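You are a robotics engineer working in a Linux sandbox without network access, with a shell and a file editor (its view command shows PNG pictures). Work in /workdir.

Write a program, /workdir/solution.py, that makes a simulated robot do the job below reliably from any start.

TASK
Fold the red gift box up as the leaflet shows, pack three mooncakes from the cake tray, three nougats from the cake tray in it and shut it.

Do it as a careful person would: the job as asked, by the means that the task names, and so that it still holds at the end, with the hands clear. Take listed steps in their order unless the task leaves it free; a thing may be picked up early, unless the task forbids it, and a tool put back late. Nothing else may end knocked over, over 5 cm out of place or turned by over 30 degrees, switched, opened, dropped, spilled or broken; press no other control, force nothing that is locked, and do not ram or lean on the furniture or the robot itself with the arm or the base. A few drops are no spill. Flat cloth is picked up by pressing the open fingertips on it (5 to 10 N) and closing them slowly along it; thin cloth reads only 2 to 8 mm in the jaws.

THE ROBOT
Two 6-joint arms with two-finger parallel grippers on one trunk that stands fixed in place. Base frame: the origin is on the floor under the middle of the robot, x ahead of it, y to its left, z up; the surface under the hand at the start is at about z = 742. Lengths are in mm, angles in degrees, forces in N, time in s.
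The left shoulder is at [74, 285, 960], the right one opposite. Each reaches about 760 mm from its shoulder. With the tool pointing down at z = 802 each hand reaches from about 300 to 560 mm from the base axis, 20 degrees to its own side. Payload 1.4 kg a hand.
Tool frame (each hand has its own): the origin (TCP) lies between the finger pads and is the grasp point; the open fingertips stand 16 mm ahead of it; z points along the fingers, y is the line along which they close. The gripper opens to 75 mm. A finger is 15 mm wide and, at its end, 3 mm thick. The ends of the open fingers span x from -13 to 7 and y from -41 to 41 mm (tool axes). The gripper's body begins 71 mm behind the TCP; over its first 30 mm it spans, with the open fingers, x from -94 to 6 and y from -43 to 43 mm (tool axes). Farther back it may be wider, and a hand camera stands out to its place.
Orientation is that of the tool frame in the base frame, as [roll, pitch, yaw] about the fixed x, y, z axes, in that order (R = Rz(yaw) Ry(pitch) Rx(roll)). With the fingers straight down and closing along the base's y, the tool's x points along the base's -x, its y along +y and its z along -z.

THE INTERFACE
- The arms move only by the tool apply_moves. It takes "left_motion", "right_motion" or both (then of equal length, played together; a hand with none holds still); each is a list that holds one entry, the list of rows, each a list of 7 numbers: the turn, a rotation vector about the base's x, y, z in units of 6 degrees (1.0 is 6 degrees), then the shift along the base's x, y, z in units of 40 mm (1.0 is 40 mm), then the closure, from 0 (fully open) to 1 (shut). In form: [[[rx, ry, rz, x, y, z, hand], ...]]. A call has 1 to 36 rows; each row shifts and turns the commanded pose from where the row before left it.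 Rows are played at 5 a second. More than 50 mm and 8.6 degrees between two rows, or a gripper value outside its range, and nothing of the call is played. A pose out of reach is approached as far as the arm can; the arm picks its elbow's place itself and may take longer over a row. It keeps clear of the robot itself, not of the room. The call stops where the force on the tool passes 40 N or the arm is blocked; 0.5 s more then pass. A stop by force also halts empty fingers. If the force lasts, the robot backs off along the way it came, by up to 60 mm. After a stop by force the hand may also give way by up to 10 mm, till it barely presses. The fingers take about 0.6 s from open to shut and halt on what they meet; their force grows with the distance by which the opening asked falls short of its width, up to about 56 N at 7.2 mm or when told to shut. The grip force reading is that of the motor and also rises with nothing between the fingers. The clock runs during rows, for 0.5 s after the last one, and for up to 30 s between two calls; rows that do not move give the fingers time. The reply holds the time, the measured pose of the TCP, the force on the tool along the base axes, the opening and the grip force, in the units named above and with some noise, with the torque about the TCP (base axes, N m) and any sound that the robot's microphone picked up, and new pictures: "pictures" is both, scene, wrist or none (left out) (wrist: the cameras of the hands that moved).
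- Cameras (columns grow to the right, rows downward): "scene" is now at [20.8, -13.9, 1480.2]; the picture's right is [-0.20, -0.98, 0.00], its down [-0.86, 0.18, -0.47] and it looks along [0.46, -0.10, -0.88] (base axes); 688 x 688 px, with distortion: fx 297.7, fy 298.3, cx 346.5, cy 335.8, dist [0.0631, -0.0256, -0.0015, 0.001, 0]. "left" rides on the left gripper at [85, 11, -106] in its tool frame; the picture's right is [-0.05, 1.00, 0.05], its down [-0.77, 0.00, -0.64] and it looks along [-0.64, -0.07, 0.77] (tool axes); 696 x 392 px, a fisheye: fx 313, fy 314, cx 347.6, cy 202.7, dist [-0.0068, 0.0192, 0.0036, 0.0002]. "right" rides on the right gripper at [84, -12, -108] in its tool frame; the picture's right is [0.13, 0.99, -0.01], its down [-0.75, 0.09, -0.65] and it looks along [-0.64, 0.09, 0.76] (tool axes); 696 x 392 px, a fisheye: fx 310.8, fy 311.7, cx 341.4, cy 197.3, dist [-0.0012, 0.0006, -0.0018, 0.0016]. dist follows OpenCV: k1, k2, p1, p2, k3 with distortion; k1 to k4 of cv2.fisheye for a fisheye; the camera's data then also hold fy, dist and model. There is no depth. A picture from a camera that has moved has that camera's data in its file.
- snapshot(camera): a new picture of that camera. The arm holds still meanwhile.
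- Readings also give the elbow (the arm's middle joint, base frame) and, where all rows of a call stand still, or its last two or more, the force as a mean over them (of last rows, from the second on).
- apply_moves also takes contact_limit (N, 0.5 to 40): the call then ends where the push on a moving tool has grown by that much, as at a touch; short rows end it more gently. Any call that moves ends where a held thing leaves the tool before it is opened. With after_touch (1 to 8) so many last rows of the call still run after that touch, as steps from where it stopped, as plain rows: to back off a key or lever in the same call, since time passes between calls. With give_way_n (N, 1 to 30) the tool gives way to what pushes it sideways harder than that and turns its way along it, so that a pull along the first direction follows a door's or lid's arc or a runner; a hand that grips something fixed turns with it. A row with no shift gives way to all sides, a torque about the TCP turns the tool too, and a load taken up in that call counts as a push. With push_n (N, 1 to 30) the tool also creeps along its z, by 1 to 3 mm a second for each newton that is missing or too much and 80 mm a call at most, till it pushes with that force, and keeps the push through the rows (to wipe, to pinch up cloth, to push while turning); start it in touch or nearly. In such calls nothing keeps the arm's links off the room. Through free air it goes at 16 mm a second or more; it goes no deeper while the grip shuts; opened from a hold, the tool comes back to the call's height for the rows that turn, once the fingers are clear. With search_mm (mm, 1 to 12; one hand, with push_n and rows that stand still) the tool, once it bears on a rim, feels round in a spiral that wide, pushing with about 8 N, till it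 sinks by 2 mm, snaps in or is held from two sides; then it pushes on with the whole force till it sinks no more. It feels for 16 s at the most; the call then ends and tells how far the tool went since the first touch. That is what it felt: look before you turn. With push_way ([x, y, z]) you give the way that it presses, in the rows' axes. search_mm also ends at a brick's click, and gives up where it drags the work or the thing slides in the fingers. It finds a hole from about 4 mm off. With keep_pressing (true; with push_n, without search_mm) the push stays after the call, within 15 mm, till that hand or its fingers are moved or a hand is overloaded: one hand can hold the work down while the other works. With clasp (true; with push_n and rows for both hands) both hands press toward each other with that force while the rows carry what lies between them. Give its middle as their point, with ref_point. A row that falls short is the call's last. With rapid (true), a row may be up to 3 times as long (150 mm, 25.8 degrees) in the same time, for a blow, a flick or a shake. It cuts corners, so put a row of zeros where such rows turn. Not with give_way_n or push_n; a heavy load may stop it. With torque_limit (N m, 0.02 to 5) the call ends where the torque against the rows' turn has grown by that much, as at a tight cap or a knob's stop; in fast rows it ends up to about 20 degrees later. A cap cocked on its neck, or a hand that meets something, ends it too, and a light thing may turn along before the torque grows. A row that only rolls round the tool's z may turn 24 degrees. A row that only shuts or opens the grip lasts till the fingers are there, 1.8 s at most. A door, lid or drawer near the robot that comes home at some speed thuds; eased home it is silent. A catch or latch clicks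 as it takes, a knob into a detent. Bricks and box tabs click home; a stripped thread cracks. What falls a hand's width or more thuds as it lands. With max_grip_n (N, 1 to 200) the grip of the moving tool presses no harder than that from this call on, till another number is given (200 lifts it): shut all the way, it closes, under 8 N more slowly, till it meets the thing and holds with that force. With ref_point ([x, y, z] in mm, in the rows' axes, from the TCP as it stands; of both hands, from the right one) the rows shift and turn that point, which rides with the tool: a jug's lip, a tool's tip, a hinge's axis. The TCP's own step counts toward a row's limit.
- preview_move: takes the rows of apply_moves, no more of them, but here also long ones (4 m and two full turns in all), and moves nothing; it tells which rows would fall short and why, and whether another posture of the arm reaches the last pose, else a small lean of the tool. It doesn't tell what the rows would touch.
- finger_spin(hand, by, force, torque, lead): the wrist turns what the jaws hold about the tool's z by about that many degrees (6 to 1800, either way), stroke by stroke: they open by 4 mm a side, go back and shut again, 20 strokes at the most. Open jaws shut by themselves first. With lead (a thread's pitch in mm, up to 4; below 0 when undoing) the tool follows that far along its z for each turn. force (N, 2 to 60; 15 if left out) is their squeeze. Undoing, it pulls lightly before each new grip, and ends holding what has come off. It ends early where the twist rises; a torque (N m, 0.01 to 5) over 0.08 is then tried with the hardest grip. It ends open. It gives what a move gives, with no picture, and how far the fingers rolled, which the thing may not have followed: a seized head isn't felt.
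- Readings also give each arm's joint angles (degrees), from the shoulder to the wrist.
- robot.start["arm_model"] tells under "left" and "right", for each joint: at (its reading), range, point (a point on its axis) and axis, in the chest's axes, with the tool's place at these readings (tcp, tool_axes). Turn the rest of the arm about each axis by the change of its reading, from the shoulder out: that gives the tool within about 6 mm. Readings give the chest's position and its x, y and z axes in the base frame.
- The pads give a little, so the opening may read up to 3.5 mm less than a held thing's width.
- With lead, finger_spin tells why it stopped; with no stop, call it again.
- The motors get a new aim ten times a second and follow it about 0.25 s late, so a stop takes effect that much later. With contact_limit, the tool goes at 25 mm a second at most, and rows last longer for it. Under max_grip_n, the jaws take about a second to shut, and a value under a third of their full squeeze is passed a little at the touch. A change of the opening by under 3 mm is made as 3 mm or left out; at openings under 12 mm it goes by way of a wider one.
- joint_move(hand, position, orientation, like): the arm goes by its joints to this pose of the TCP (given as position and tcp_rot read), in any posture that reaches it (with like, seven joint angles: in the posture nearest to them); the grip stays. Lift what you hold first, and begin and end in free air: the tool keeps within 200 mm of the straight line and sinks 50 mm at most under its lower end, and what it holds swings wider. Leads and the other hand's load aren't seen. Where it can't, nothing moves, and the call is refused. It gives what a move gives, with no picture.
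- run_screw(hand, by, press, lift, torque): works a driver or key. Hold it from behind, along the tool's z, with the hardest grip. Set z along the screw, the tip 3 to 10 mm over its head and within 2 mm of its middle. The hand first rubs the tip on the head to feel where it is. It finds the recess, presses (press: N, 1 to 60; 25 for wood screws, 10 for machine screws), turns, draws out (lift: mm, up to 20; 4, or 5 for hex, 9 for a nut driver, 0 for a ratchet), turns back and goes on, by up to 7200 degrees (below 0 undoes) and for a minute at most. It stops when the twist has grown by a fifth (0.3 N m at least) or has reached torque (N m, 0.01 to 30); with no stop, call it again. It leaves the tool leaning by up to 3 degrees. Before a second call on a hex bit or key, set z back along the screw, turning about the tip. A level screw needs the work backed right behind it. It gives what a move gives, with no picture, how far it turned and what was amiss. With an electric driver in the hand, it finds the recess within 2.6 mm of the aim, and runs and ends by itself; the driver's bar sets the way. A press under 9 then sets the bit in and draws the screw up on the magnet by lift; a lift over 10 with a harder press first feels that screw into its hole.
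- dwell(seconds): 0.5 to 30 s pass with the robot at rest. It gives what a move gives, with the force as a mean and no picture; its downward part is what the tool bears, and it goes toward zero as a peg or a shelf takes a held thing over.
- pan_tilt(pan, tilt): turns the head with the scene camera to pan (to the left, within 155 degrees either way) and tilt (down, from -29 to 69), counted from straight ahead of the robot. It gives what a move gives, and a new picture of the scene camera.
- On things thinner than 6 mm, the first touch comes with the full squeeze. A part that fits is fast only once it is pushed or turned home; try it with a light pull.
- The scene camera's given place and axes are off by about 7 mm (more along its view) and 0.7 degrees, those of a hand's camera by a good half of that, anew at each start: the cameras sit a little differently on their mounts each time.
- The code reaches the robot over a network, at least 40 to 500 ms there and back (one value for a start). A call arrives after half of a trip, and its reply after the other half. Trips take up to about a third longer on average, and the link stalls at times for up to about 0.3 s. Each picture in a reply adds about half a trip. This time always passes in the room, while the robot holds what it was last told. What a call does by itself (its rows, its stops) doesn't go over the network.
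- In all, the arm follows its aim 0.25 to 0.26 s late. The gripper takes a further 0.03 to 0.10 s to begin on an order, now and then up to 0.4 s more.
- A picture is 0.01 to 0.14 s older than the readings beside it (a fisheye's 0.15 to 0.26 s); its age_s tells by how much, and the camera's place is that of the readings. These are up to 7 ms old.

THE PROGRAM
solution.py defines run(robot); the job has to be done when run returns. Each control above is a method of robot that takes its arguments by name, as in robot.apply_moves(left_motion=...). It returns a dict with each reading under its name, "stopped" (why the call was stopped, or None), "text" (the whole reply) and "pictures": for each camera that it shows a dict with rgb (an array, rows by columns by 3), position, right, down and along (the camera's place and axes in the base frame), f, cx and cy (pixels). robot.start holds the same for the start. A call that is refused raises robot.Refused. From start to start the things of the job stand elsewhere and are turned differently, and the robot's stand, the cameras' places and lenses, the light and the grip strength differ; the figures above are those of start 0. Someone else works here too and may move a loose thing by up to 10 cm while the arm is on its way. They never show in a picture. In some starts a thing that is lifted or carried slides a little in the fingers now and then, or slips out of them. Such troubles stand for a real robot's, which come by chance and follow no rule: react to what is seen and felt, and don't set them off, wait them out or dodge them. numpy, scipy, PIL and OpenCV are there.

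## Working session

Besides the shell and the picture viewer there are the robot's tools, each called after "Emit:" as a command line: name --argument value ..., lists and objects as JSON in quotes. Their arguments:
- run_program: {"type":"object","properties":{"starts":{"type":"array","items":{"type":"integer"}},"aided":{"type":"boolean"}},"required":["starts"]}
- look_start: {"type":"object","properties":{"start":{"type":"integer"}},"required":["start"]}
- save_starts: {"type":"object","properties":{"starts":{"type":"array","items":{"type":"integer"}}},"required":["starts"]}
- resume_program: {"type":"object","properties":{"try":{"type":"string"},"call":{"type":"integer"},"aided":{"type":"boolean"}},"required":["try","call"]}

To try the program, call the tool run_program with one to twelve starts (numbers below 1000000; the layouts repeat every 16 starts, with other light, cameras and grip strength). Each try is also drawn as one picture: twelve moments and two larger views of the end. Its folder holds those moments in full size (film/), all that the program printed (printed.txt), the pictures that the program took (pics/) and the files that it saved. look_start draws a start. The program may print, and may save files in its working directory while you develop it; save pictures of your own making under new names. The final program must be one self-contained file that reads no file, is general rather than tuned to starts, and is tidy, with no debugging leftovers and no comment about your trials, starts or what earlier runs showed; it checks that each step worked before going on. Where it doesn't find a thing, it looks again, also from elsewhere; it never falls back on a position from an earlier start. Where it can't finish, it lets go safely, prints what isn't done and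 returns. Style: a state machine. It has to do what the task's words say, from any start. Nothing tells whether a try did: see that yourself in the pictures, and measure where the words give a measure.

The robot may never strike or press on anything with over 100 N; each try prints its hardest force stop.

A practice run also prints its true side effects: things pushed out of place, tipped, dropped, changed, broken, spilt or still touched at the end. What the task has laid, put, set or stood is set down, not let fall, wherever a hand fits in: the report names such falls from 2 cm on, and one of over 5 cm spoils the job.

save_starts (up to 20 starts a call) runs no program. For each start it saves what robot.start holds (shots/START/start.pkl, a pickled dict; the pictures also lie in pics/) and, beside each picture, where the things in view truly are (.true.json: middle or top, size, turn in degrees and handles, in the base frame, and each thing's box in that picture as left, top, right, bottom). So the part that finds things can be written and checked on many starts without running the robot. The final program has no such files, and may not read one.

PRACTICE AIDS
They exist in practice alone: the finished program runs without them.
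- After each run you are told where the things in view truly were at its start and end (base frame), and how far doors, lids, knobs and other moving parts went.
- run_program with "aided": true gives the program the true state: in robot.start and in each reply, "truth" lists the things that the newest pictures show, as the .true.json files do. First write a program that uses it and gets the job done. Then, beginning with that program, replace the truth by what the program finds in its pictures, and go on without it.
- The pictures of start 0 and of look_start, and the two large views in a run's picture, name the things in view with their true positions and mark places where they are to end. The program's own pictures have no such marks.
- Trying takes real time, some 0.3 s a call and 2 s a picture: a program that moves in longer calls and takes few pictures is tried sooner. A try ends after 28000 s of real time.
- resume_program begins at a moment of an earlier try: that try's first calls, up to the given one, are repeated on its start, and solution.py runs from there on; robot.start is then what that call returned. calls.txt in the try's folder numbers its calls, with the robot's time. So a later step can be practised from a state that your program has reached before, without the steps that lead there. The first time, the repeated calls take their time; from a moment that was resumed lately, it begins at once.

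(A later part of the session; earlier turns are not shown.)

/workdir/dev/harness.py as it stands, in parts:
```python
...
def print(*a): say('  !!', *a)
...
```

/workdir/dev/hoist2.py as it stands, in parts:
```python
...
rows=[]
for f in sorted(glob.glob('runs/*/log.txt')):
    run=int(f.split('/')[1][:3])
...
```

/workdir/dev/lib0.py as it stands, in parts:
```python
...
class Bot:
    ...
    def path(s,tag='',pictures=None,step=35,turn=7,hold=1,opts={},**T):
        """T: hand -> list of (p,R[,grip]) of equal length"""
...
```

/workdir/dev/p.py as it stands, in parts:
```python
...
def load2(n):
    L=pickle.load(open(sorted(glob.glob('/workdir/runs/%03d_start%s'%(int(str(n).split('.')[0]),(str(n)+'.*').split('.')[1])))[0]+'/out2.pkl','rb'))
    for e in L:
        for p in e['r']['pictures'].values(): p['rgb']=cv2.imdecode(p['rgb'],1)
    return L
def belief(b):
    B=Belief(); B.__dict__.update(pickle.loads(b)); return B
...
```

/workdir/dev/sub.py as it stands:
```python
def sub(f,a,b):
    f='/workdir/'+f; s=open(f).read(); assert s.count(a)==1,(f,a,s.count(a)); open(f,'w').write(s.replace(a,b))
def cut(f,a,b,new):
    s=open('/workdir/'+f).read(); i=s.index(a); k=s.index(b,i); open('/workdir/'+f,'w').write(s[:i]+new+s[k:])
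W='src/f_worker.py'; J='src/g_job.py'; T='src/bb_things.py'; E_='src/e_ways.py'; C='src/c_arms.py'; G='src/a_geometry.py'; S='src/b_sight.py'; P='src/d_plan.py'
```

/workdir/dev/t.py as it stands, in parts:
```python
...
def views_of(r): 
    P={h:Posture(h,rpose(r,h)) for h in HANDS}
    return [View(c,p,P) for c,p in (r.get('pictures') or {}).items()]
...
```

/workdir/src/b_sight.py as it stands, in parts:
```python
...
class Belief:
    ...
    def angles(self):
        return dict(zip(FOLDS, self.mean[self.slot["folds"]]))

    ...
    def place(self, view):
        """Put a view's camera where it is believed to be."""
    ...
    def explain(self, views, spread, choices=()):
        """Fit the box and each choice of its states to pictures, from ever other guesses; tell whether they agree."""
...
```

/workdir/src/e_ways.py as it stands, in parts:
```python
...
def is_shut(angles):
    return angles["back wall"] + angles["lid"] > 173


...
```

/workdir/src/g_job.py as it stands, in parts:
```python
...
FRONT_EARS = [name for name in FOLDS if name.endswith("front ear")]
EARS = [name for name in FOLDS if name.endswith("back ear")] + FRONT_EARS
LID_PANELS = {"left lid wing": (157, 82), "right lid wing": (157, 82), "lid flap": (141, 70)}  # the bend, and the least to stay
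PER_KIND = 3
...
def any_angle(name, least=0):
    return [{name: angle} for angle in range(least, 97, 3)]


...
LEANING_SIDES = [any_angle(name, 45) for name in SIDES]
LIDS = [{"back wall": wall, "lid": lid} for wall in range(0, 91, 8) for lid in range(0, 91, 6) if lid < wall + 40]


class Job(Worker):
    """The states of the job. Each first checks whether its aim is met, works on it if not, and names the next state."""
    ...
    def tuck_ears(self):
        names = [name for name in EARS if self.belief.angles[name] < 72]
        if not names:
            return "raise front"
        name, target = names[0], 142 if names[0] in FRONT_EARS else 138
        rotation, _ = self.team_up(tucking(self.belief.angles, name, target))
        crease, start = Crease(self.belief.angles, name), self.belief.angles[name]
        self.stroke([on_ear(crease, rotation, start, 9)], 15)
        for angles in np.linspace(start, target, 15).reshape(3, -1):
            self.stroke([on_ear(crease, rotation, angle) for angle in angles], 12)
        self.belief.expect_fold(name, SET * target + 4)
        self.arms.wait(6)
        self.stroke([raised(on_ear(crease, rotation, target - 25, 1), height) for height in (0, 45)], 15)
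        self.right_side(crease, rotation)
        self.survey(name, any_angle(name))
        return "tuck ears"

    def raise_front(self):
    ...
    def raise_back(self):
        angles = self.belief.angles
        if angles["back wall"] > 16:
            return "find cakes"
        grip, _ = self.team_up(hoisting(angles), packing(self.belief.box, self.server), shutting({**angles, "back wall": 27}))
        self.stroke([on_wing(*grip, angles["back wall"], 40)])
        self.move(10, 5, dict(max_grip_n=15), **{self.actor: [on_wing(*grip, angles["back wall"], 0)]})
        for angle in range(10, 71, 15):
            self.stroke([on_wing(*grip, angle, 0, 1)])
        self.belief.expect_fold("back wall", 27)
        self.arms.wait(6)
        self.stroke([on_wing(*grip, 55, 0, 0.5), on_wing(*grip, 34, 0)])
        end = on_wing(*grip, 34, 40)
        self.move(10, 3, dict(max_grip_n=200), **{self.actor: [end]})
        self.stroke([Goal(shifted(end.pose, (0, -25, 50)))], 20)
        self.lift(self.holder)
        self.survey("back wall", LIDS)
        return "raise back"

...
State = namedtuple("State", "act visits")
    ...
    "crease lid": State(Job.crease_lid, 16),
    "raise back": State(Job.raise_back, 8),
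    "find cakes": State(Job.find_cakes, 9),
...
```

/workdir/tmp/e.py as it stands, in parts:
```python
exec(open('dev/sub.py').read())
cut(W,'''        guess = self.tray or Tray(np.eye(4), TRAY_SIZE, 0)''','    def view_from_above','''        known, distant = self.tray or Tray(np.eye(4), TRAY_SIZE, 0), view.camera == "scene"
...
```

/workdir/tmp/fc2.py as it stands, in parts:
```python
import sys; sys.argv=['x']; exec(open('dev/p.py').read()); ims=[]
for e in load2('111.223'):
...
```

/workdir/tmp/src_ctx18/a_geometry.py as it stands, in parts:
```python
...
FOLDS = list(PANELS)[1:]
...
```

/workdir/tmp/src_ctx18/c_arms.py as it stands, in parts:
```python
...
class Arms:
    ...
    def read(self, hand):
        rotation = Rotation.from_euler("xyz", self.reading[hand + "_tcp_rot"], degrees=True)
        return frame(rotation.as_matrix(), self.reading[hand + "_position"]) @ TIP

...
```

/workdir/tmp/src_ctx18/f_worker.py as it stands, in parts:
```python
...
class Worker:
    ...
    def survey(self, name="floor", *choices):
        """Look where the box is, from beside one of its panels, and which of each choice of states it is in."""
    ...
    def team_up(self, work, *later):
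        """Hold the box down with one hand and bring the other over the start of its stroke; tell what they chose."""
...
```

View /workdir/tmp/a.png

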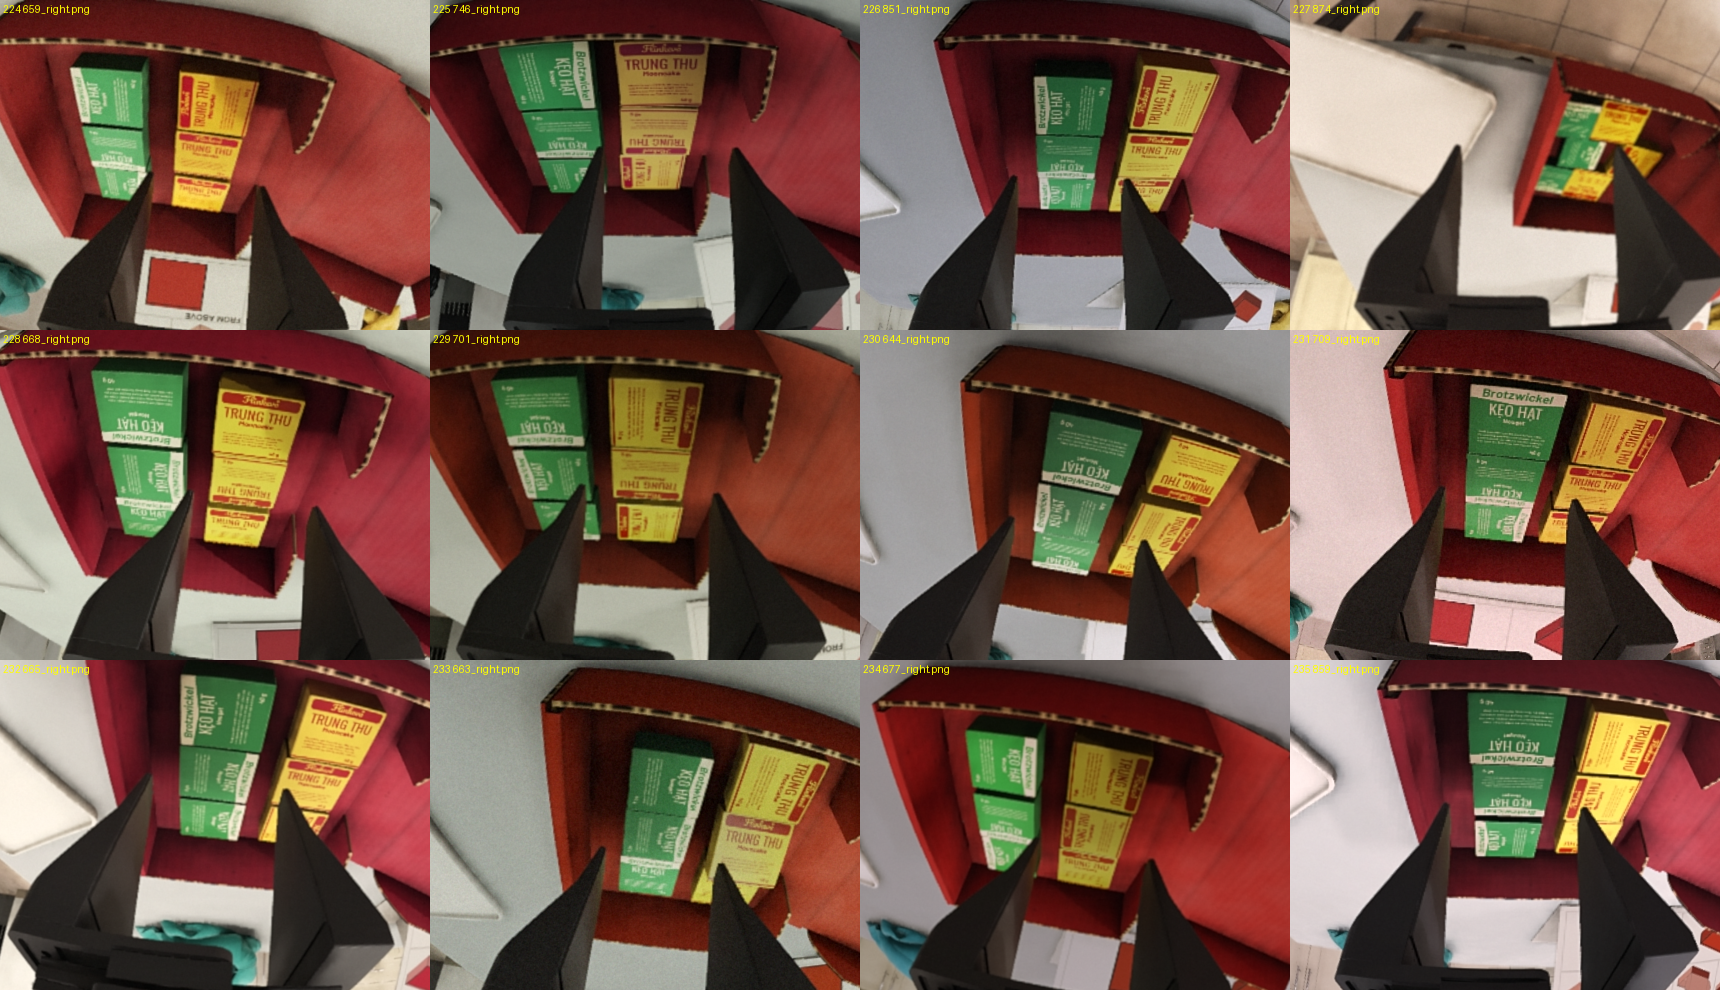

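View /workdir/tmp/b.png

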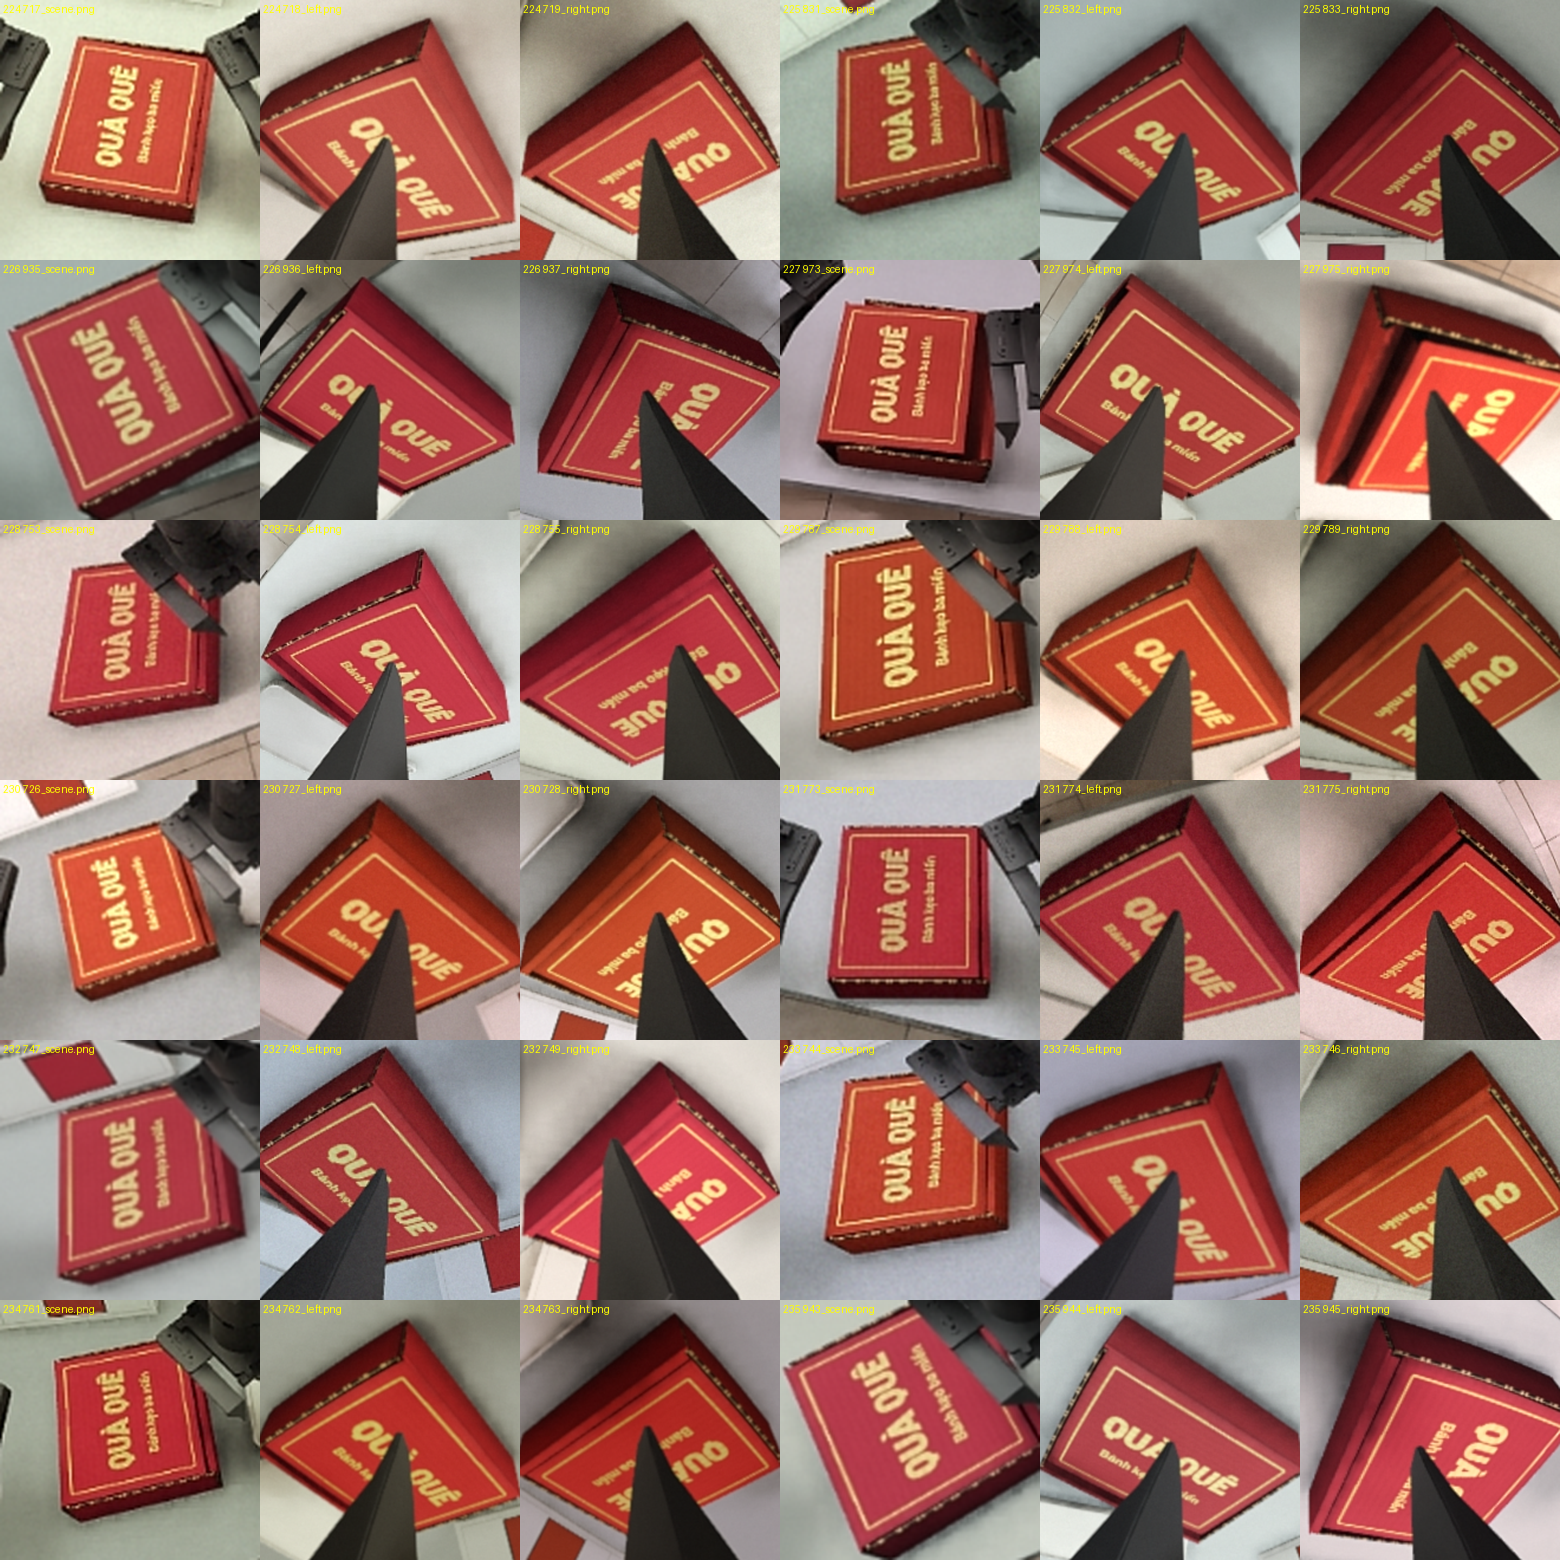

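```bash
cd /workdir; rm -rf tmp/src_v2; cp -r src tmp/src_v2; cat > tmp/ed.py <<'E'
exec(open('dev/sub.py').read())
sub(J,'''EARS = [name for name in FOLDS if name.endswith("back ear")] + FRONT_EARS
''','''BACK_EARS = [name for name in FOLDS if name.endswith("back ear")]
EARS = BACK_EARS + FRONT_EARS
''')
sub(J,'''        name, target = names[0], 142 if names[0] in FRONT_EARS else 138
        rotation, _''','''        self.tuck(names[0], 142 if names[0] in FRONT_EARS else 144)
        return "tuck ears"

    def tuck(self, name, target):
        rotation, _''')
sub(J,'''        self.survey(name, any_angle(name))
        return "tuck ears"
''','''        self.survey(name, any_angle(name))
''')
sub(J,'''            return "find cakes"
        grip, _ = self.team_up(hoisting''','''            return "find cakes"
        ear = min(BACK_EARS, key=angles.get)
        if angles[ear] < (78 if self.visits[self.state] % 2 else 86) and self.visits[self.state] < 7:
            self.tuck(ear, 150)  # an ear that stands out over the wall holds it down
            return "raise back"
        grip, _ = self.team_up(hoisting''')
sub(J,'State(Job.raise_back, 8)','State(Job.raise_back, 12)')
sub(J,'''LIDS = [{"back wall": wall, "lid": lid} for wall in range(0, 91, 8) for lid in range(0, 91, 6) if lid < wall + 40]
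''','''LIDS = [{"back wall": wall, "lid": lid} for wall in range(0, 91, 8) for lid in range(0, 91, 6) if lid < wall + 40]
LIDS += [{"back wall": wall, "lid": 178 - wall} for wall in (56, 68)]  # level, but short of the front
''')
sub(J,'range(least, 97, 3)','range(least, 103, 3)')
sub(E_,'''    return angles["back wall"] + angles["lid"] > 173''','''    return angles["back wall"] > 77 and angles["back wall"] + angles["lid"] > 173''')
E
python tmp/ed.py; cat > dev/shut2.py <<'E'
# replay every survey with LIDS of the aided runs
import sys; part=int(sys.argv[1]); sys.argv=['x']; exec(open('dev/p.py').read()); import re,os
ds=[d for d in sorted(glob.glob('runs/10[34]_*')+glob.glob('runs/111_*')) if os.path.exists(d+'/out2.pkl')][part::2]
for d in ds:
    ns=[int(n) for n in re.findall(r'== (?:shut lid|check lid) @(\d+)',open(d+'/log.txt').read())]
    if not ns: continue
    L={e['n']:e for e in load2(d[5:8]+'.'+d.split('start')[1])}; out=[]
    for n in ns:
        es=[L[k] for k in (n-2,n-1,n)]
        if not all(e['r']['pictures'] for e in es): continue
        B=belief(es[-1]['B']); ok=B.explain([B.place(views_of(e['r'])[0]) for e in es],5,[LIDS]); A=B.angles
        out.append('%s(%.0f,%.0f)'%('S' if is_shut(A) and ok else 'OPEN',A['back wall'],A['lid']))
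    print(d[5:].replace('_start','.'),*out,end='; ',flush=True)
E
export OMP_NUM_THREADS=1; python dev/shut2.py 0 > tmp/s0.txt & python dev/shut2.py 1 > tmp/s1.txt; wait; cat tmp/s0.txt tmp/s1.txt; echo; cat runs/114_start227/pics/975_right.json
```

```text
103.104 S(87,91) S(89,91); 103.59 S(88,88) S(89,90); 103.81 S(90,90) S(88,93); 103.92 S(88,88) S(89,91); 103.94 S(88,89) S(87,89); 103.97 S(88,88) S(89,90); 104.110 S(90,90) S(89,91); 104.112 S(88,91) S(88,91); 104.116 S(88,89) S(89,90); 104.125 S(90,90) S(90,90); 104.32 S(90,90) S(89,90); 104.50 S(90,90) S(88,90); 111.132 S(88,91) S(89,90); 111.139 S(88,89) S(89,90); 111.143 S(89,91) S(89,91); 111.148 OPEN(55,48) S(89,91) S(89,91); 111.212 S(88,91) S(89,91); 103.109 S(90,91) S(90,90); 103.72 S(89,91) S(89,91); 103.88 S(87,89) S(88,92); 103.93 S(87,89) S(87,89); 103.99 S(89,90) S(90,90); 104.113 S(88,90) S(88,90); 104.120 S(90,90) S(89,92); 104.46 S(87,89) S(87,89); 104.95 S(87,89) S(88,88); 111.134 S(89,90) S(89,91); 111.137 S(88,91) S(89,91); 111.141 S(90,90) S(90,90); 111.145 S(87,90) S(88,90); 111.210 S(89,91) S(88,90); 
{"position": [277.8, -84.7, 1013.0], "right": [-0.413, 0.9104, 0.0262], "down": [0.62, 0.2599, 0.7403], "along": [0.6672, 0.322, -0.6717], "f": 319.1, "cx": 365.8, "cy": 192.0, "fy": 320.0, "dist": [0.0068, 0.0005, 0.0012, 0.0007], "model": "fisheye", "age_s": 0.167}
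```

Emit:
save_starts --starts '[227]'

```text
shots/227: start.pkl, pics/000_scene.true.json, pics/000_right.true.json, pics/000_left.true.json
```

```bash
cd /workdir; ls src dev tmp | head -150; diff -ru tmp/src_v2 src | head -150
```

```text
dev:
ag.py
b.py
c.sh
cakeset.py
cat.py
ck.py
col.py
colfit.py
dark.py
e1.py
e10.py
e11.py
e2.py
e3.py
e4.py
e5.py
e6.py
e7.py
e8.py
e9.py
earstat.py
expo.py
expo2.py
fake.py
feas.py
ff.py
fit0.py
full.py
g.sh
harness.py
hd.py
hoist2.py
hoiststat.py
l.sh
lev.py
lib0.py
ll.sh
meet.py
mk.py
mont.py
moved.py
ng.py
ov.py
p.py
pinchstat.py
pk.py
pr.py
probe.py
rf.py
rollstat.py
rp.py
s.py
scenes.py
sd.py
sd2.py
shut2.py
shut_ok.py
sl.py
sub.py
sum.py
t.py
tov.py
tprof.py
tr.py
trays.py
trayset.py
tref.py
trefs.py
trim.py
trs.py
trt.py
trt2.py
tsc.py
tset2.py
tv.py
v.py
ver.py
ver2.py
wb.py
why.py

src:
a_geometry.py
b_sight.py
bb_things.py
c_arms.py
d_plan.py
e_ways.py
f_worker.py
g_job.py

tmp:
V.pkl
a.png
a1.png
a1.py
a2.png
a2.py
a3.png
a3.py
a4.py
b.png
c1.py
c2.py
c3.py
c4.py
c5.py
cakeset.pkl
ck.py
cp102.pkl
cp104.pkl
cp106.pkl
cp107.pkl
cp109.pkl
cp113.pkl
cp115.pkl
cp117.pkl
cp118.pkl
cp119.pkl
cp120.pkl
cp121.pkl
cp127.pkl
cp129.pkl
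cp131.pkl
cp132.pkl
cp135.pkl
cp145.pkl
cp149.pkl
cp170.pkl
cp171.pkl
cp190.pkl
cp20.pkl
cp200.pkl
cp217.pkl
cp220.pkl
cp222.pkl
cp223.pkl
cp226.pkl
cp227.pkl
cp229.pkl
cp231.pkl
cp236.pkl
cp24.pkl
cp243.pkl
cp248.pkl
cp256.pkl
cp262.pkl
cp264.pkl
cp266.pkl
diff -ru tmp/src_v2/e_ways.py src/e_ways.py
--- tmp/src_v2/e_ways.py	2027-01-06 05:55:26.442585943 +0000
+++ src/e_ways.py	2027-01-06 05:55:26.496990910 +0000
@@ -40,7 +40,7 @@
 
 
 def is_shut(angles):
-    return angles["back wall"] + angles["lid"] > 173
+    return angles["back wall"] > 77 and angles["back wall"] + angles["lid"] > 173
 
 
 def shoving(shift):
diff -ru tmp/src_v2/g_job.py src/g_job.py
--- tmp/src_v2/g_job.py	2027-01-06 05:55:26.442438753 +0000
+++ src/g_job.py	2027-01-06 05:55:26.495805900 +0000
@@ -3,7 +3,8 @@
 
 SIDES = [name for name in FOLDS if name.endswith("side")]
 FRONT_EARS = [name for name in FOLDS if name.endswith("front ear")]
-EARS = [name for name in FOLDS if name.endswith("back ear")] + FRONT_EARS
+BACK_EARS = [name for name in FOLDS if name.endswith("back ear")]
+EARS = BACK_EARS + FRONT_EARS
 LID_PANELS = {"left lid wing": (157, 82), "right lid wing": (157, 82), "lid flap": (141, 70)}  # the bend, and the least to stay
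 PER_KIND = 3
 CAKE_GRIP = 4
@@ -11,13 +12,14 @@
 
 
 def any_angle(name, least=0):
-    return [{name: angle} for angle in range(least, 97, 3)]
+    return [{name: angle} for angle in range(least, 103, 3)]
 
 
 LATCHED = dict.fromkeys(front(0, 0), 90)
 FRONTS = [LATCHED] + [front(wall, knee) for wall in (0, 4, *range(10, 67, 7)) for knee in (*range(0, 50, 5), *range(50, 130, 15))]
 LEANING_SIDES = [any_angle(name, 45) for name in SIDES]
 LIDS = [{"back wall": wall, "lid": lid} for wall in range(0, 91, 8) for lid in range(0, 91, 6) if lid < wall + 40]
+LIDS += [{"back wall": wall, "lid": 178 - wall} for wall in (56, 68)]  # level, but short of the front
 
 
 class Job(Worker):
@@ -65,7 +67,10 @@
         names = [name for name in EARS if self.belief.angles[name] < 72]
         if not names:
             return "raise front"
-        name, target = names[0], 142 if names[0] in FRONT_EARS else 138
+        self.tuck(names[0], 142 if names[0] in FRONT_EARS else 144)
+        return "tuck ears"
+
+    def tuck(self, name, target):
         rotation, _ = self.team_up(tucking(self.belief.angles, name, target))
         crease, start = Crease(self.belief.angles, name), self.belief.angles[name]
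         self.stroke([on_ear(crease, rotation, start, 9)], 15)
@@ -76,7 +81,6 @@
         self.stroke([raised(on_ear(crease, rotation, target - 25, 1), height) for height in (0, 45)], 15)
         self.right_side(crease, rotation)
         self.survey(name, any_angle(name))
-        return "tuck ears"
 
     def raise_front(self):
         angles = self.belief.angles
@@ -155,6 +159,10 @@
         angles = self.belief.angles
         if angles["back wall"] > 16:
             return "find cakes"
+        ear = min(BACK_EARS, key=angles.get)
+        if angles[ear] < (78 if self.visits[self.state] % 2 else 86) and self.visits[self.state] < 7:
+            self.tuck(ear, 150)  # an ear that stands out over the wall holds it down
+            return "raise back"
         grip, _ = self.team_up(hoisting(angles), packing(self.belief.box, self.server), shutting({**angles, "back wall": 27}))
         self.stroke([on_wing(*grip, angles["back wall"], 40)])
         self.move(10, 5, dict(max_grip_n=15), **{self.actor: [on_wing(*grip, angles["back wall"], 0)]})
@@ -397,7 +405,7 @@
     "right sides": State(Job.right_sides, 16),
     "roll front": State(Job.roll_front, 8),
     "crease lid": State(Job.crease_lid, 16),
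-    "raise back": State(Job.raise_back, 8),
+    "raise back": State(Job.raise_back, 12),
     "find cakes": State(Job.find_cakes, 9),
     "settle cake": State(Job.settle_cake, 16),
     "take cake": State(Job.take_cake, 34),
```

Emit:
save_starts --starts '[1000]'

```text
shots/1000: start.pkl, pics/000_scene.true.json, pics/000_right.true.json, pics/000_left.true.json
```

```bash
cd /workdir; cat src/g_job.py
```

```text
# ---------------------------------------------------------------- the job

SIDES = [name for name in FOLDS if name.endswith("side")]
FRONT_EARS = [name for name in FOLDS if name.endswith("front ear")]
BACK_EARS = [name for name in FOLDS if name.endswith("back ear")]
EARS = BACK_EARS + FRONT_EARS
LID_PANELS = {"left lid wing": (157, 82), "right lid wing": (157, 82), "lid flap": (141, 70)}  # the bend, and the least to stay
PER_KIND = 3
CAKE_GRIP = 4
GRIP_HEIGHT = 5


def any_angle(name, least=0):
    return [{name: angle} for angle in range(least, 103, 3)]


LATCHED = dict.fromkeys(front(0, 0), 90)
FRONTS = [LATCHED] + [front(wall, knee) for wall in (0, 4, *range(10, 67, 7)) for knee in (*range(0, 50, 5), *range(50, 130, 15))]
LEANING_SIDES = [any_angle(name, 45) for name in SIDES]
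LIDS = [{"back wall": wall, "lid": lid} for wall in range(0, 91, 8) for lid in range(0, 91, 6) if lid < wall + 40]
LIDS += [{"back wall": wall, "lid": 178 - wall} for wall in (56, 68)]  # level, but short of the front


class Job(Worker):
    """The states of the job. Each first checks whether its aim is met, works on it if not, and names the next state."""

    def __init__(self, robot):
        super().__init__(robot)
        self.state = self.interrupted = "find box"
        self.visits, self.setbacks = Counter(), 0
        self.carried = self.source = None
        self.settled = None  # the loose cakes that are known to lie flat and free

    def find_box(self):
        if self.belief.update([self.overview(self.visits[self.state], (0, 90, 180, 270))]) < 0.5:
            self.belief.loosen(20)
            raise Trouble("the flat box is not in sight")
        self.calibrate()
        return "find tray"

    def find_tray(self):
        view = self.overview(self.visits[self.state])
        self.see_tray(view)
        self.table = find_table(view, np.array([self.supply, self.belief.box[:3, 3]]))
        self.clutter = find_clutter(view, self.level, np.r_[card_balls(self.belief.poses()), cake_balls(self.cakes)])
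        return "clear tray"

    def clear_tray(self):
        place = parking(self.tray, self.cakes, self.belief.box, self.server, self.room_for_tray)
        if length(place - self.supply) < 25 + 10 * max(self.visits[self.state] - 3, 0) or self.visits[self.state] > 7:
            return "raise sides"
        self.see_tray(self.view_from_above(self.supply))
        self.drag_tray(place)
        return "clear tray"

    def raise_sides(self):
        """A side is bent again if it springs back far; with each attempt a little more of that is put up with."""
        names = [name for name in SIDES if self.belief.angles[name] < min(77, 82 - 1.5 * self.visits[self.state])]
        if not names:
            return "tuck ears"
        self.bend(Crease(self.belief.angles, names[0]), 140)
        self.survey(names[0], any_angle(names[0]))
        return "raise sides"

    def tuck_ears(self):
        names = [name for name in EARS if self.belief.angles[name] < 72]
        if not names:
            return "raise front"
        self.tuck(names[0], 142 if names[0] in FRONT_EARS else 144)
        return "tuck ears"

    def tuck(self, name, target):
        rotation, _ = self.team_up(tucking(self.belief.angles, name, target))
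        crease, start = Crease(self.belief.angles, name), self.belief.angles[name]
        self.stroke([on_ear(crease, rotation, start, 9)], 15)
        for angles in np.linspace(start, target, 15).reshape(3, -1):
            self.stroke([on_ear(crease, rotation, angle) for angle in angles], 12)
        self.belief.expect_fold(name, SET * target + 4)
        self.arms.wait(6)
        self.stroke([raised(on_ear(crease, rotation, target - 25, 1), height) for height in (0, 45)], 15)
        self.right_side(crease, rotation)
        self.survey(name, any_angle(name))

    def raise_front(self):
        angles = self.belief.angles
        if angles["front wall"] > 40 or angles["wall top"] + angles["inner wall"] > BENT_KNEE:
            return "right sides"
        self.bend(Front(angles), 162, rolling({**angles, **front(*ROLL[0][:2])}))
        for name in SIDES:  # the rising wall may have pushed them out
            self.belief.expect_fold(name, angles[name] - 1)
        self.survey("front wall", FRONTS)
        return "raise front"

    def right_sides(self):
        """A side that leans out holds its ear too high for the inner wall to pass over it."""
        angles = self.belief.angles
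        angle, name = min((angles[PANELS[name].parent], name) for name in FRONT_EARS)
        if angle > 73.5 or self.visits[self.state] % 4 == 0:
            return "roll front"
        rotation, _ = self.team_up(righting(angles, name), rolling(angles))
        self.right_side(Crease(self.belief.angles, name), rotation)
        self.belief.expect_fold(PANELS[name].parent, 78)
        self.survey(name)
        return "right sides"

    def roll_front(self):
        arms, angles = self.arms, self.belief.angles
        if angles["front wall"] > 80 and ("click" in arms.heard or self.visits[self.state] > 5):
            return "crease lid"
        start, *stages = roll_stages(angles)
        place, _ = self.team_up(rolling(angles))
        self.stroke([on_front(*place, *start, room=20)], 15)
        for stage in stages:
            self.stroke([on_front(*place, *stage)], 10)
            for _ in range(20):  # the ears slowly give way under the inner wall
                if arms.force(self.actor)[2] > 22:
                    arms.wait(3)
        for name in [*SIDES, *FRONT_EARS, *LATCHED]:
            self.belief.expect_fold(name, 89, 2)
        self.press_tabs(place)
        end = self.at_rest(self.actor)._replace(opening=30)
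        self.stroke([end, end, raised(end, 60)], 20, max_grip_n=200)
        self.lift(self.holder)
        self.survey("front wall", FRONTS, *(() if "click" in arms.heard else LEANING_SIDES))
        return "raise front"

    def press_tabs(self, place):
        """A pinch brings the tabs over their slots; then the ridge is pressed down, and slowly gives way until they click."""
        arms, hand, pitch = self.arms, self.actor, -21
        arms.heard = ""
        for grip in (8, 16, 30, 50):
            self.stroke([astride(*place, -12)] * 4, 10, max_grip_n=grip)
            if grip > 8:
                arms.wait(4)
            if arms.width(hand) < 12.5 - 0.04 * grip:
                break
        self.stroke([astride(*place, pitch)] * 3, 10, max_grip_n=min(grip, 10))
        for attempt in range(28):
            force = length(arms.force(hand))
            if force < 33 and pitch > -40:
                pitch -= 1 if force < 27 else 0.5
                self.stroke([astride(*place, pitch)], 10, max_grip_n=min(grip, 10 if attempt < 18 else 4))
            if force > 27:
                arms.wait(2)
            if "click" in arms.heard or arms.width(hand) > 16:
                return

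    def crease_lid(self):
        """The wings and the flap are creased while the table still backs the lid."""
        names = [name for name, (_, least) in LID_PANELS.items() if self.belief.angles[name] < least]
        if not names:
            return "raise back"
        self.bend(Crease(self.belief.angles, names[0]), LID_PANELS[names[0]][0])
        self.survey(names[0], any_angle(names[0]))
        return "crease lid"

    def raise_back(self):
        angles = self.belief.angles
        if angles["back wall"] > 16:
            return "find cakes"
        ear = min(BACK_EARS, key=angles.get)
        if angles[ear] < (78 if self.visits[self.state] % 2 else 86) and self.visits[self.state] < 7:
            self.tuck(ear, 150)  # an ear that stands out over the wall holds it down
            return "raise back"
        grip, _ = self.team_up(hoisting(angles), packing(self.belief.box, self.server), shutting({**angles, "back wall": 27}))
        self.stroke([on_wing(*grip, angles["back wall"], 40)])
        self.move(10, 5, dict(max_grip_n=15), **{self.actor: [on_wing(*grip, angles["back wall"], 0)]})
        for angle in range(10, 71, 15):
            self.stroke([on_wing(*grip, angle, 0, 1)])
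        self.belief.expect_fold("back wall", 27)
        self.arms.wait(6)
        self.stroke([on_wing(*grip, 55, 0, 0.5), on_wing(*grip, 34, 0)])
        end = on_wing(*grip, 34, 40)
        self.move(10, 3, dict(max_grip_n=200), **{self.actor: [end]})
        self.stroke([Goal(shifted(end.pose, (0, -25, 50)))], 20)
        self.lift(self.holder)
        self.survey("back wall", LIDS)
        return "raise back"

    def missing(self):
        return [kind for kind in KINDS if sum(cake.kind == kind for cake in self.packed) < PER_KIND]

    def wanted(self):
        return [cake for cake in self.cakes if cake.kind in self.missing()]

    def strays(self):
        return [cake for cake in self.wanted() if all(length(cake.foot - known.foot) > 30 for known in self.settled)]

    def find_cakes(self):
        self.make_room(packing(self.belief.box, self.server), shutting(self.belief.angles))
        self.see_tray(self.overview(self.visits[self.state]))
        for point in (self.supply, *(self.belief.box[:3, 3] + ahead * X for ahead in (0, 130, -80))):
            if not self.wanted():
                self.see_cakes(self.view_from_above(point))
        if not self.wanted():
            raise Trouble("no more cakes are in sight")
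        return "take cake"

    def settle_cake(self):
        """A cake may stand on edge, lean or lie cramped; then a fingertip on its top draws it to where there is room."""
        arms, hand, stray = self.arms, self.server, self.strays()[0]
        upright = fit_cake(self.hide_packed(self.view_from_above(stray.foot)), stray._replace(size=CAKE_SIZE), 20, 5, 90)
        others = [cake for cake in self.cakes if cake is not stray]
        around = np.r_[self.room_for_hand.obstacles, rim_balls(self.tray), cake_balls(others),
                       balls_at(apply(self.belief.box, cake_balls(self.packed)[:, :3]), 8)]

        def room(shift):
            balls = cake_balls([stray._replace(foot=upright.foot + shift)])
            inward = length(upright.foot - self.supply) - length(upright.foot + shift - self.supply)
            return min(gap(balls, around), inset(self.table, balls[:, :3]).min(), 20) + 0.12 * inward

        press = self.choose(Work(Ways(probes(upright.foot), hands=[hand])), np.eye(4), self.room_for_hand)[hand].goals[0]
        self.serve(raised(press, 25).pose)
        arms.move(10, 6, **{hand: [Goal(raised(press, 25).pose, 0)]})
        shifts = 40 * heading(upright.yaw + np.arange(90, 450, 45))
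        cramped = room(0) < min(max(map(room, shifts)) - 10, 6)
        height = arms.feel(42 if cramped else 26, **{hand: press}).get(hand)
        if height is None or height < -27:  # it lies flat
            self.settled = [*self.settled, stray]
        if height is not None:
            shift = max(shifts[::4] if height > -12 else shifts, key=room)
            press = raised(press, height)
            arms.move(4, 2, **{hand: [press, press._replace(pose=shifted(press.pose, 1.2 * shift))]})
            self.cakes = [*others, stray._replace(foot=upright.foot + shift)]
        self.lift(hand)
        return "take cake"

    def take_cake(self):
        arms, hand = self.arms, self.server
        if not self.missing():
            return "shut lid"
        if self.wanted():
            self.see_cakes(self.view_from_above(np.mean([cake.foot for cake in self.wanted()], 0)))
        if not self.wanted():
            return "find cakes"
        self.settled = self.cakes if self.settled is None else self.settled
        if self.strays():
            return "settle cake"
        self.settled = []
        grips = Ways(cake_grips(self.cakes, self.missing(), self.tray, self.belief.box, hand), hands=[hand])
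        cake, yaw = self.choose(Work(grips), np.eye(4), self.room_for_hand)[hand].choice
        self.settled = self.cakes = [known for known in self.cakes if known is not cake]
        self.serve(at_cake(cake.foot, yaw, 50, OPEN).pose)
        view = self.look(hand)
        view.clear[:] = 1  # the open fingers hide nothing of the cake, so what is dark around it is shadow
        seen = fit_cake(self.hide_packed(view), cake._replace(size=CAKE_SIZE), 30, spill=1.2)
        if seen.match < 0.4 or abs(wrapped(seen.yaw - yaw, 90)) > 20:
            return "find cakes"
        at = partial(at_cake, seen.foot, yaw + wrapped(seen.yaw - yaw, 90))
        arms.move(15, 1, **{hand: [at(30, seen.size + 15)]})
        height = arms.touch(**{hand: at(3, None)})[hand] + 1.5 + GRIP_HEIGHT
        arms.move(10, 6, dict(max_grip_n=CAKE_GRIP), **{hand: [at(height, None), at(height, None), at(height, 0)]})
        if abs(arms.width(hand) - CAKE_SIZE) > 9:
            arms.move(10, 3, **{hand: [at(height, seen.size + 15)]})
            raise Trouble("the fingers did not close on the cake")
        self.carried, self.source = seen._replace(size=arms.width(hand) + 1), at(height, 0)
        arms.move(12, **{hand: [at(height + 32, 0)]})
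        return "place cake"

    def place_cake(self):
        arms, hand, cake = self.arms, self.server, self.carried
        if not arms.carries(hand):
            return "find cakes"
        ahead = np.sign(self.belief.box[0, 0]) * X
        place = cell(cake.kind, (1 - sum(known.kind == cake.kind for known in self.packed)) * (cake.size + 3) * ahead[0])
        self.serve(self.belief.box @ at_cake(place, bearing(ahead), 70, 0).pose)
        view, = self.glance(hand)
        held = fit_cake(self.belief.place(view), cake._replace(foot=arms.tip(hand) - GRIP_HEIGHT * Z), 12, 0.5)
        if not arms.carries(hand):
            raise Trouble("the cake has slipped out")
        offset = (held.foot - arms.tip(hand)) @ self.belief.box[:3, 0] * X * (held.match > 0.1)
        self.move(10, 1, **{hand: [at_cake(place - offset - back * ahead, bearing(ahead), GRIP_HEIGHT + height, 0)
                                   for back, height in ((6, 55), (6, 12), (6, 4), (0, 3), (0, 0.5))]})
        end = self.at_rest(hand)._replace(opening=arms.width(hand) + 8)
        self.move(8, 3, **{hand: [end]})
        self.move(15, **{hand: [raised(end, 70)]})
        seen = fit_cake(self.hide_packed(self.look(hand)), cake._replace(foot=apply(self.belief.box, place)), 6, 0.5)
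        if seen.match < 0.15:
            return "find cakes"
        self.packed.append(seen._replace(foot=place, yaw=0))
        return "take cake"

    def shut_lid(self):
        angles = self.belief.angles
        if is_shut(angles):
            return "clear box"
        place, guide = self.team_up(shutting(angles))
        guides = [on_ridge(*guide, *stage) for stage in GUIDE]
        self.stroke([on_lid(*place, angles["back wall"], angles["lid"], *stage) for stage in ((0, 12), (40, 8), (40,))], 15)
        for stage in SWING:
            self.stroke([on_lid(*place, *stage)], 15)
            self.check_lid_runs()
        self.arms.wait(4)
        self.move(6, 1, **{self.holder: [self.at_rest(self.holder), *guides[1:4]]})
        for stage in TUCK:
            self.move(8, **{self.actor: [on_lid(*place, *stage)]})
            self.check_lid_runs()
        self.move(10, **{self.holder: guides[4:]})
        for stage in (*SEAT, *((*SEAT[-1], 0, down) for down in (2, 5, 10))):
            self.move(8, 3, **{self.actor: [on_lid(*place, *stage)]})
        self.arms.wait(6)
        self.move(10, **{self.actor: [on_lid(*place, *SEAT[-1], room) for room in (1, 30)]})
        self.arms.wait(3)
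        for name in LIDS[0]:
            self.belief.expect_fold(name, 88)
        self.belief.find_folds([self.look("scene")], LIDS)
        self.survey("floor", LIDS)
        return "shut lid"

    def check_lid_runs(self):
        if self.arms.force(self.actor)[2] > 18:
            raise Trouble("the lid has caught on something")

    def clear_box(self):
        """Push the box out of the way by which the tray goes back; where the hands cannot, the tray nudges it aside."""
        if self.home is None:
            return "check lid"
        self.see_tray(self.overview(self.visits[self.state]))
        lane = np.concatenate([rim_balls(self.tray)[::2] + np.r_[share * (self.home[:3, 3] - self.supply), 0]
                               for share in np.linspace(0, 1, 8)])
        card = card_balls(self.belief.poses())
        if gap(card, lane) > 12 or self.visits[self.state] > 4:
            return "return tray"
        box, options = self.belief.box, []
        for normal, distance in product((X, Y, -X, -Y), range(20, 361, 20)):
            target = box @ frame(origin=distance * normal)
            moved = card + np.r_[(target - box)[:3, 3], 0]
            if inset(self.table, moved[:, :3]).min() > -20 and gap(moved, lane) > gap(card, lane):
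                options.append((0.1 * distance + 5 * max(30 - gap(moved, lane), 0), target))
        for _, target in sorted(options, key=lambda option: option[0]):
            if self.can_slide(box, target):
                self.slide(target, LIDS)
                return "shut lid"
        return "return tray"

    def return_tray(self):
        self.see_tray(self.view_from_above(self.supply))
        spin = wrapped(bearing(self.home[:, 0]) - bearing(self.tray.pose[:, 0]), 180)
        if length(self.home[:3, 3] - self.supply) < 25 and abs(spin) < 15:
            return "check lid"
        self.drag_tray(self.home[:3, 3], spin)
        return "return tray"

    def check_lid(self):
        self.survey("floor", LIDS)
        return "done" if is_shut(self.belief.angles) else "shut lid"

    def recover(self):
        """After a trouble: let go, look at the box afresh, and take up the state that was interrupted."""
        self.let_go()
        if self.setbacks > 1:
            for hand, pose in AWAY.items():
                with suppress(self.robot.Refused):
                    if self.arms.tip(hand)[2] < self.headroom - 20:
                        self.arms.escape(hand, within_reach(hand, shifted(self.arms.pose(hand), 100 * Z)))
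                    self.arms.escape(hand, within_reach(hand, pose))
            self.overview(self.setbacks + 1)
        if len(self.belief.mount) == len(HANDS):
            doubtful = {"raise sides": map(any_angle, SIDES), "tuck ears": map(any_angle, EARS), "raise front": [FRONTS],
                        "right sides": [FRONTS], "roll front": [FRONTS, *LEANING_SIDES],
                        "crease lid": map(any_angle, LID_PANELS), "raise back": [LIDS], "shut lid": [LIDS], "clear box": [LIDS]}
            self.survey("floor", *doubtful.get(self.interrupted, []))
        if self.interrupted in ("clear tray", "return tray"):
            self.see_tray(self.overview(self.visits[self.state]))
        if any(map(self.arms.carries, HANDS)):
            return "place cake"
        return "raise front" if self.interrupted == "roll front" else self.interrupted

    def step(self):
        """Run the present state once."""
        self.visits[self.state] += 1
        if self.visits[self.state] > STATES[self.state].visits:
            self.state = "stuck"
            return
        if self.state != "recover":
            self.interrupted = self.state
        try:
            self.state, self.setbacks = STATES[self.state].act(self), 0
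        except (Trouble, self.robot.Refused) as trouble:
            print(f"{self.state}: {trouble}")
            self.state, self.setbacks = "recover", self.setbacks + 1

    def finish(self):
        """Put back a cake that is still carried, take the hands away, and say what is left undone."""
        try:
            for hand in filter(self.arms.carries, HANDS):
                self.arms.travel(self.headroom, **{hand: raised(self.source, 30)})
                self.arms.move(10, 3, **{hand: [self.source, self.source._replace(opening=self.carried.size + 12)]})
            self.go(max(self.headroom, 900), **AWAY)
        except (Trouble, self.robot.Refused) as trouble:
            print(f"finish: {trouble}")
        if self.state != "done":
            print("Not done:", ", ".join(list(STATES)[list(STATES).index(self.interrupted):-1]))


State = namedtuple("State", "act visits")
STATES = {
    "find box": State(Job.find_box, 4),
    "find tray": State(Job.find_tray, 4),
    "clear tray": State(Job.clear_tray, 8),
    "raise sides": State(Job.raise_sides, 12),
    "tuck ears": State(Job.tuck_ears, 12),
    "raise front": State(Job.raise_front, 16),
    "right sides": State(Job.right_sides, 16),
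    "roll front": State(Job.roll_front, 8),
    "crease lid": State(Job.crease_lid, 16),
    "raise back": State(Job.raise_back, 12),
    "find cakes": State(Job.find_cakes, 9),
    "settle cake": State(Job.settle_cake, 16),
    "take cake": State(Job.take_cake, 34),
    "place cake": State(Job.place_cake, 16),
    "shut lid": State(Job.shut_lid, 9),
    "clear box": State(Job.clear_box, 9),
    "return tray": State(Job.return_tray, 9),
    "check lid": State(Job.check_lid, 4),
    "recover": State(Job.recover, 20),
}


def run(robot):
    job = Job(robot)
    while job.state in STATES:
        job.step()
    job.finish()
```

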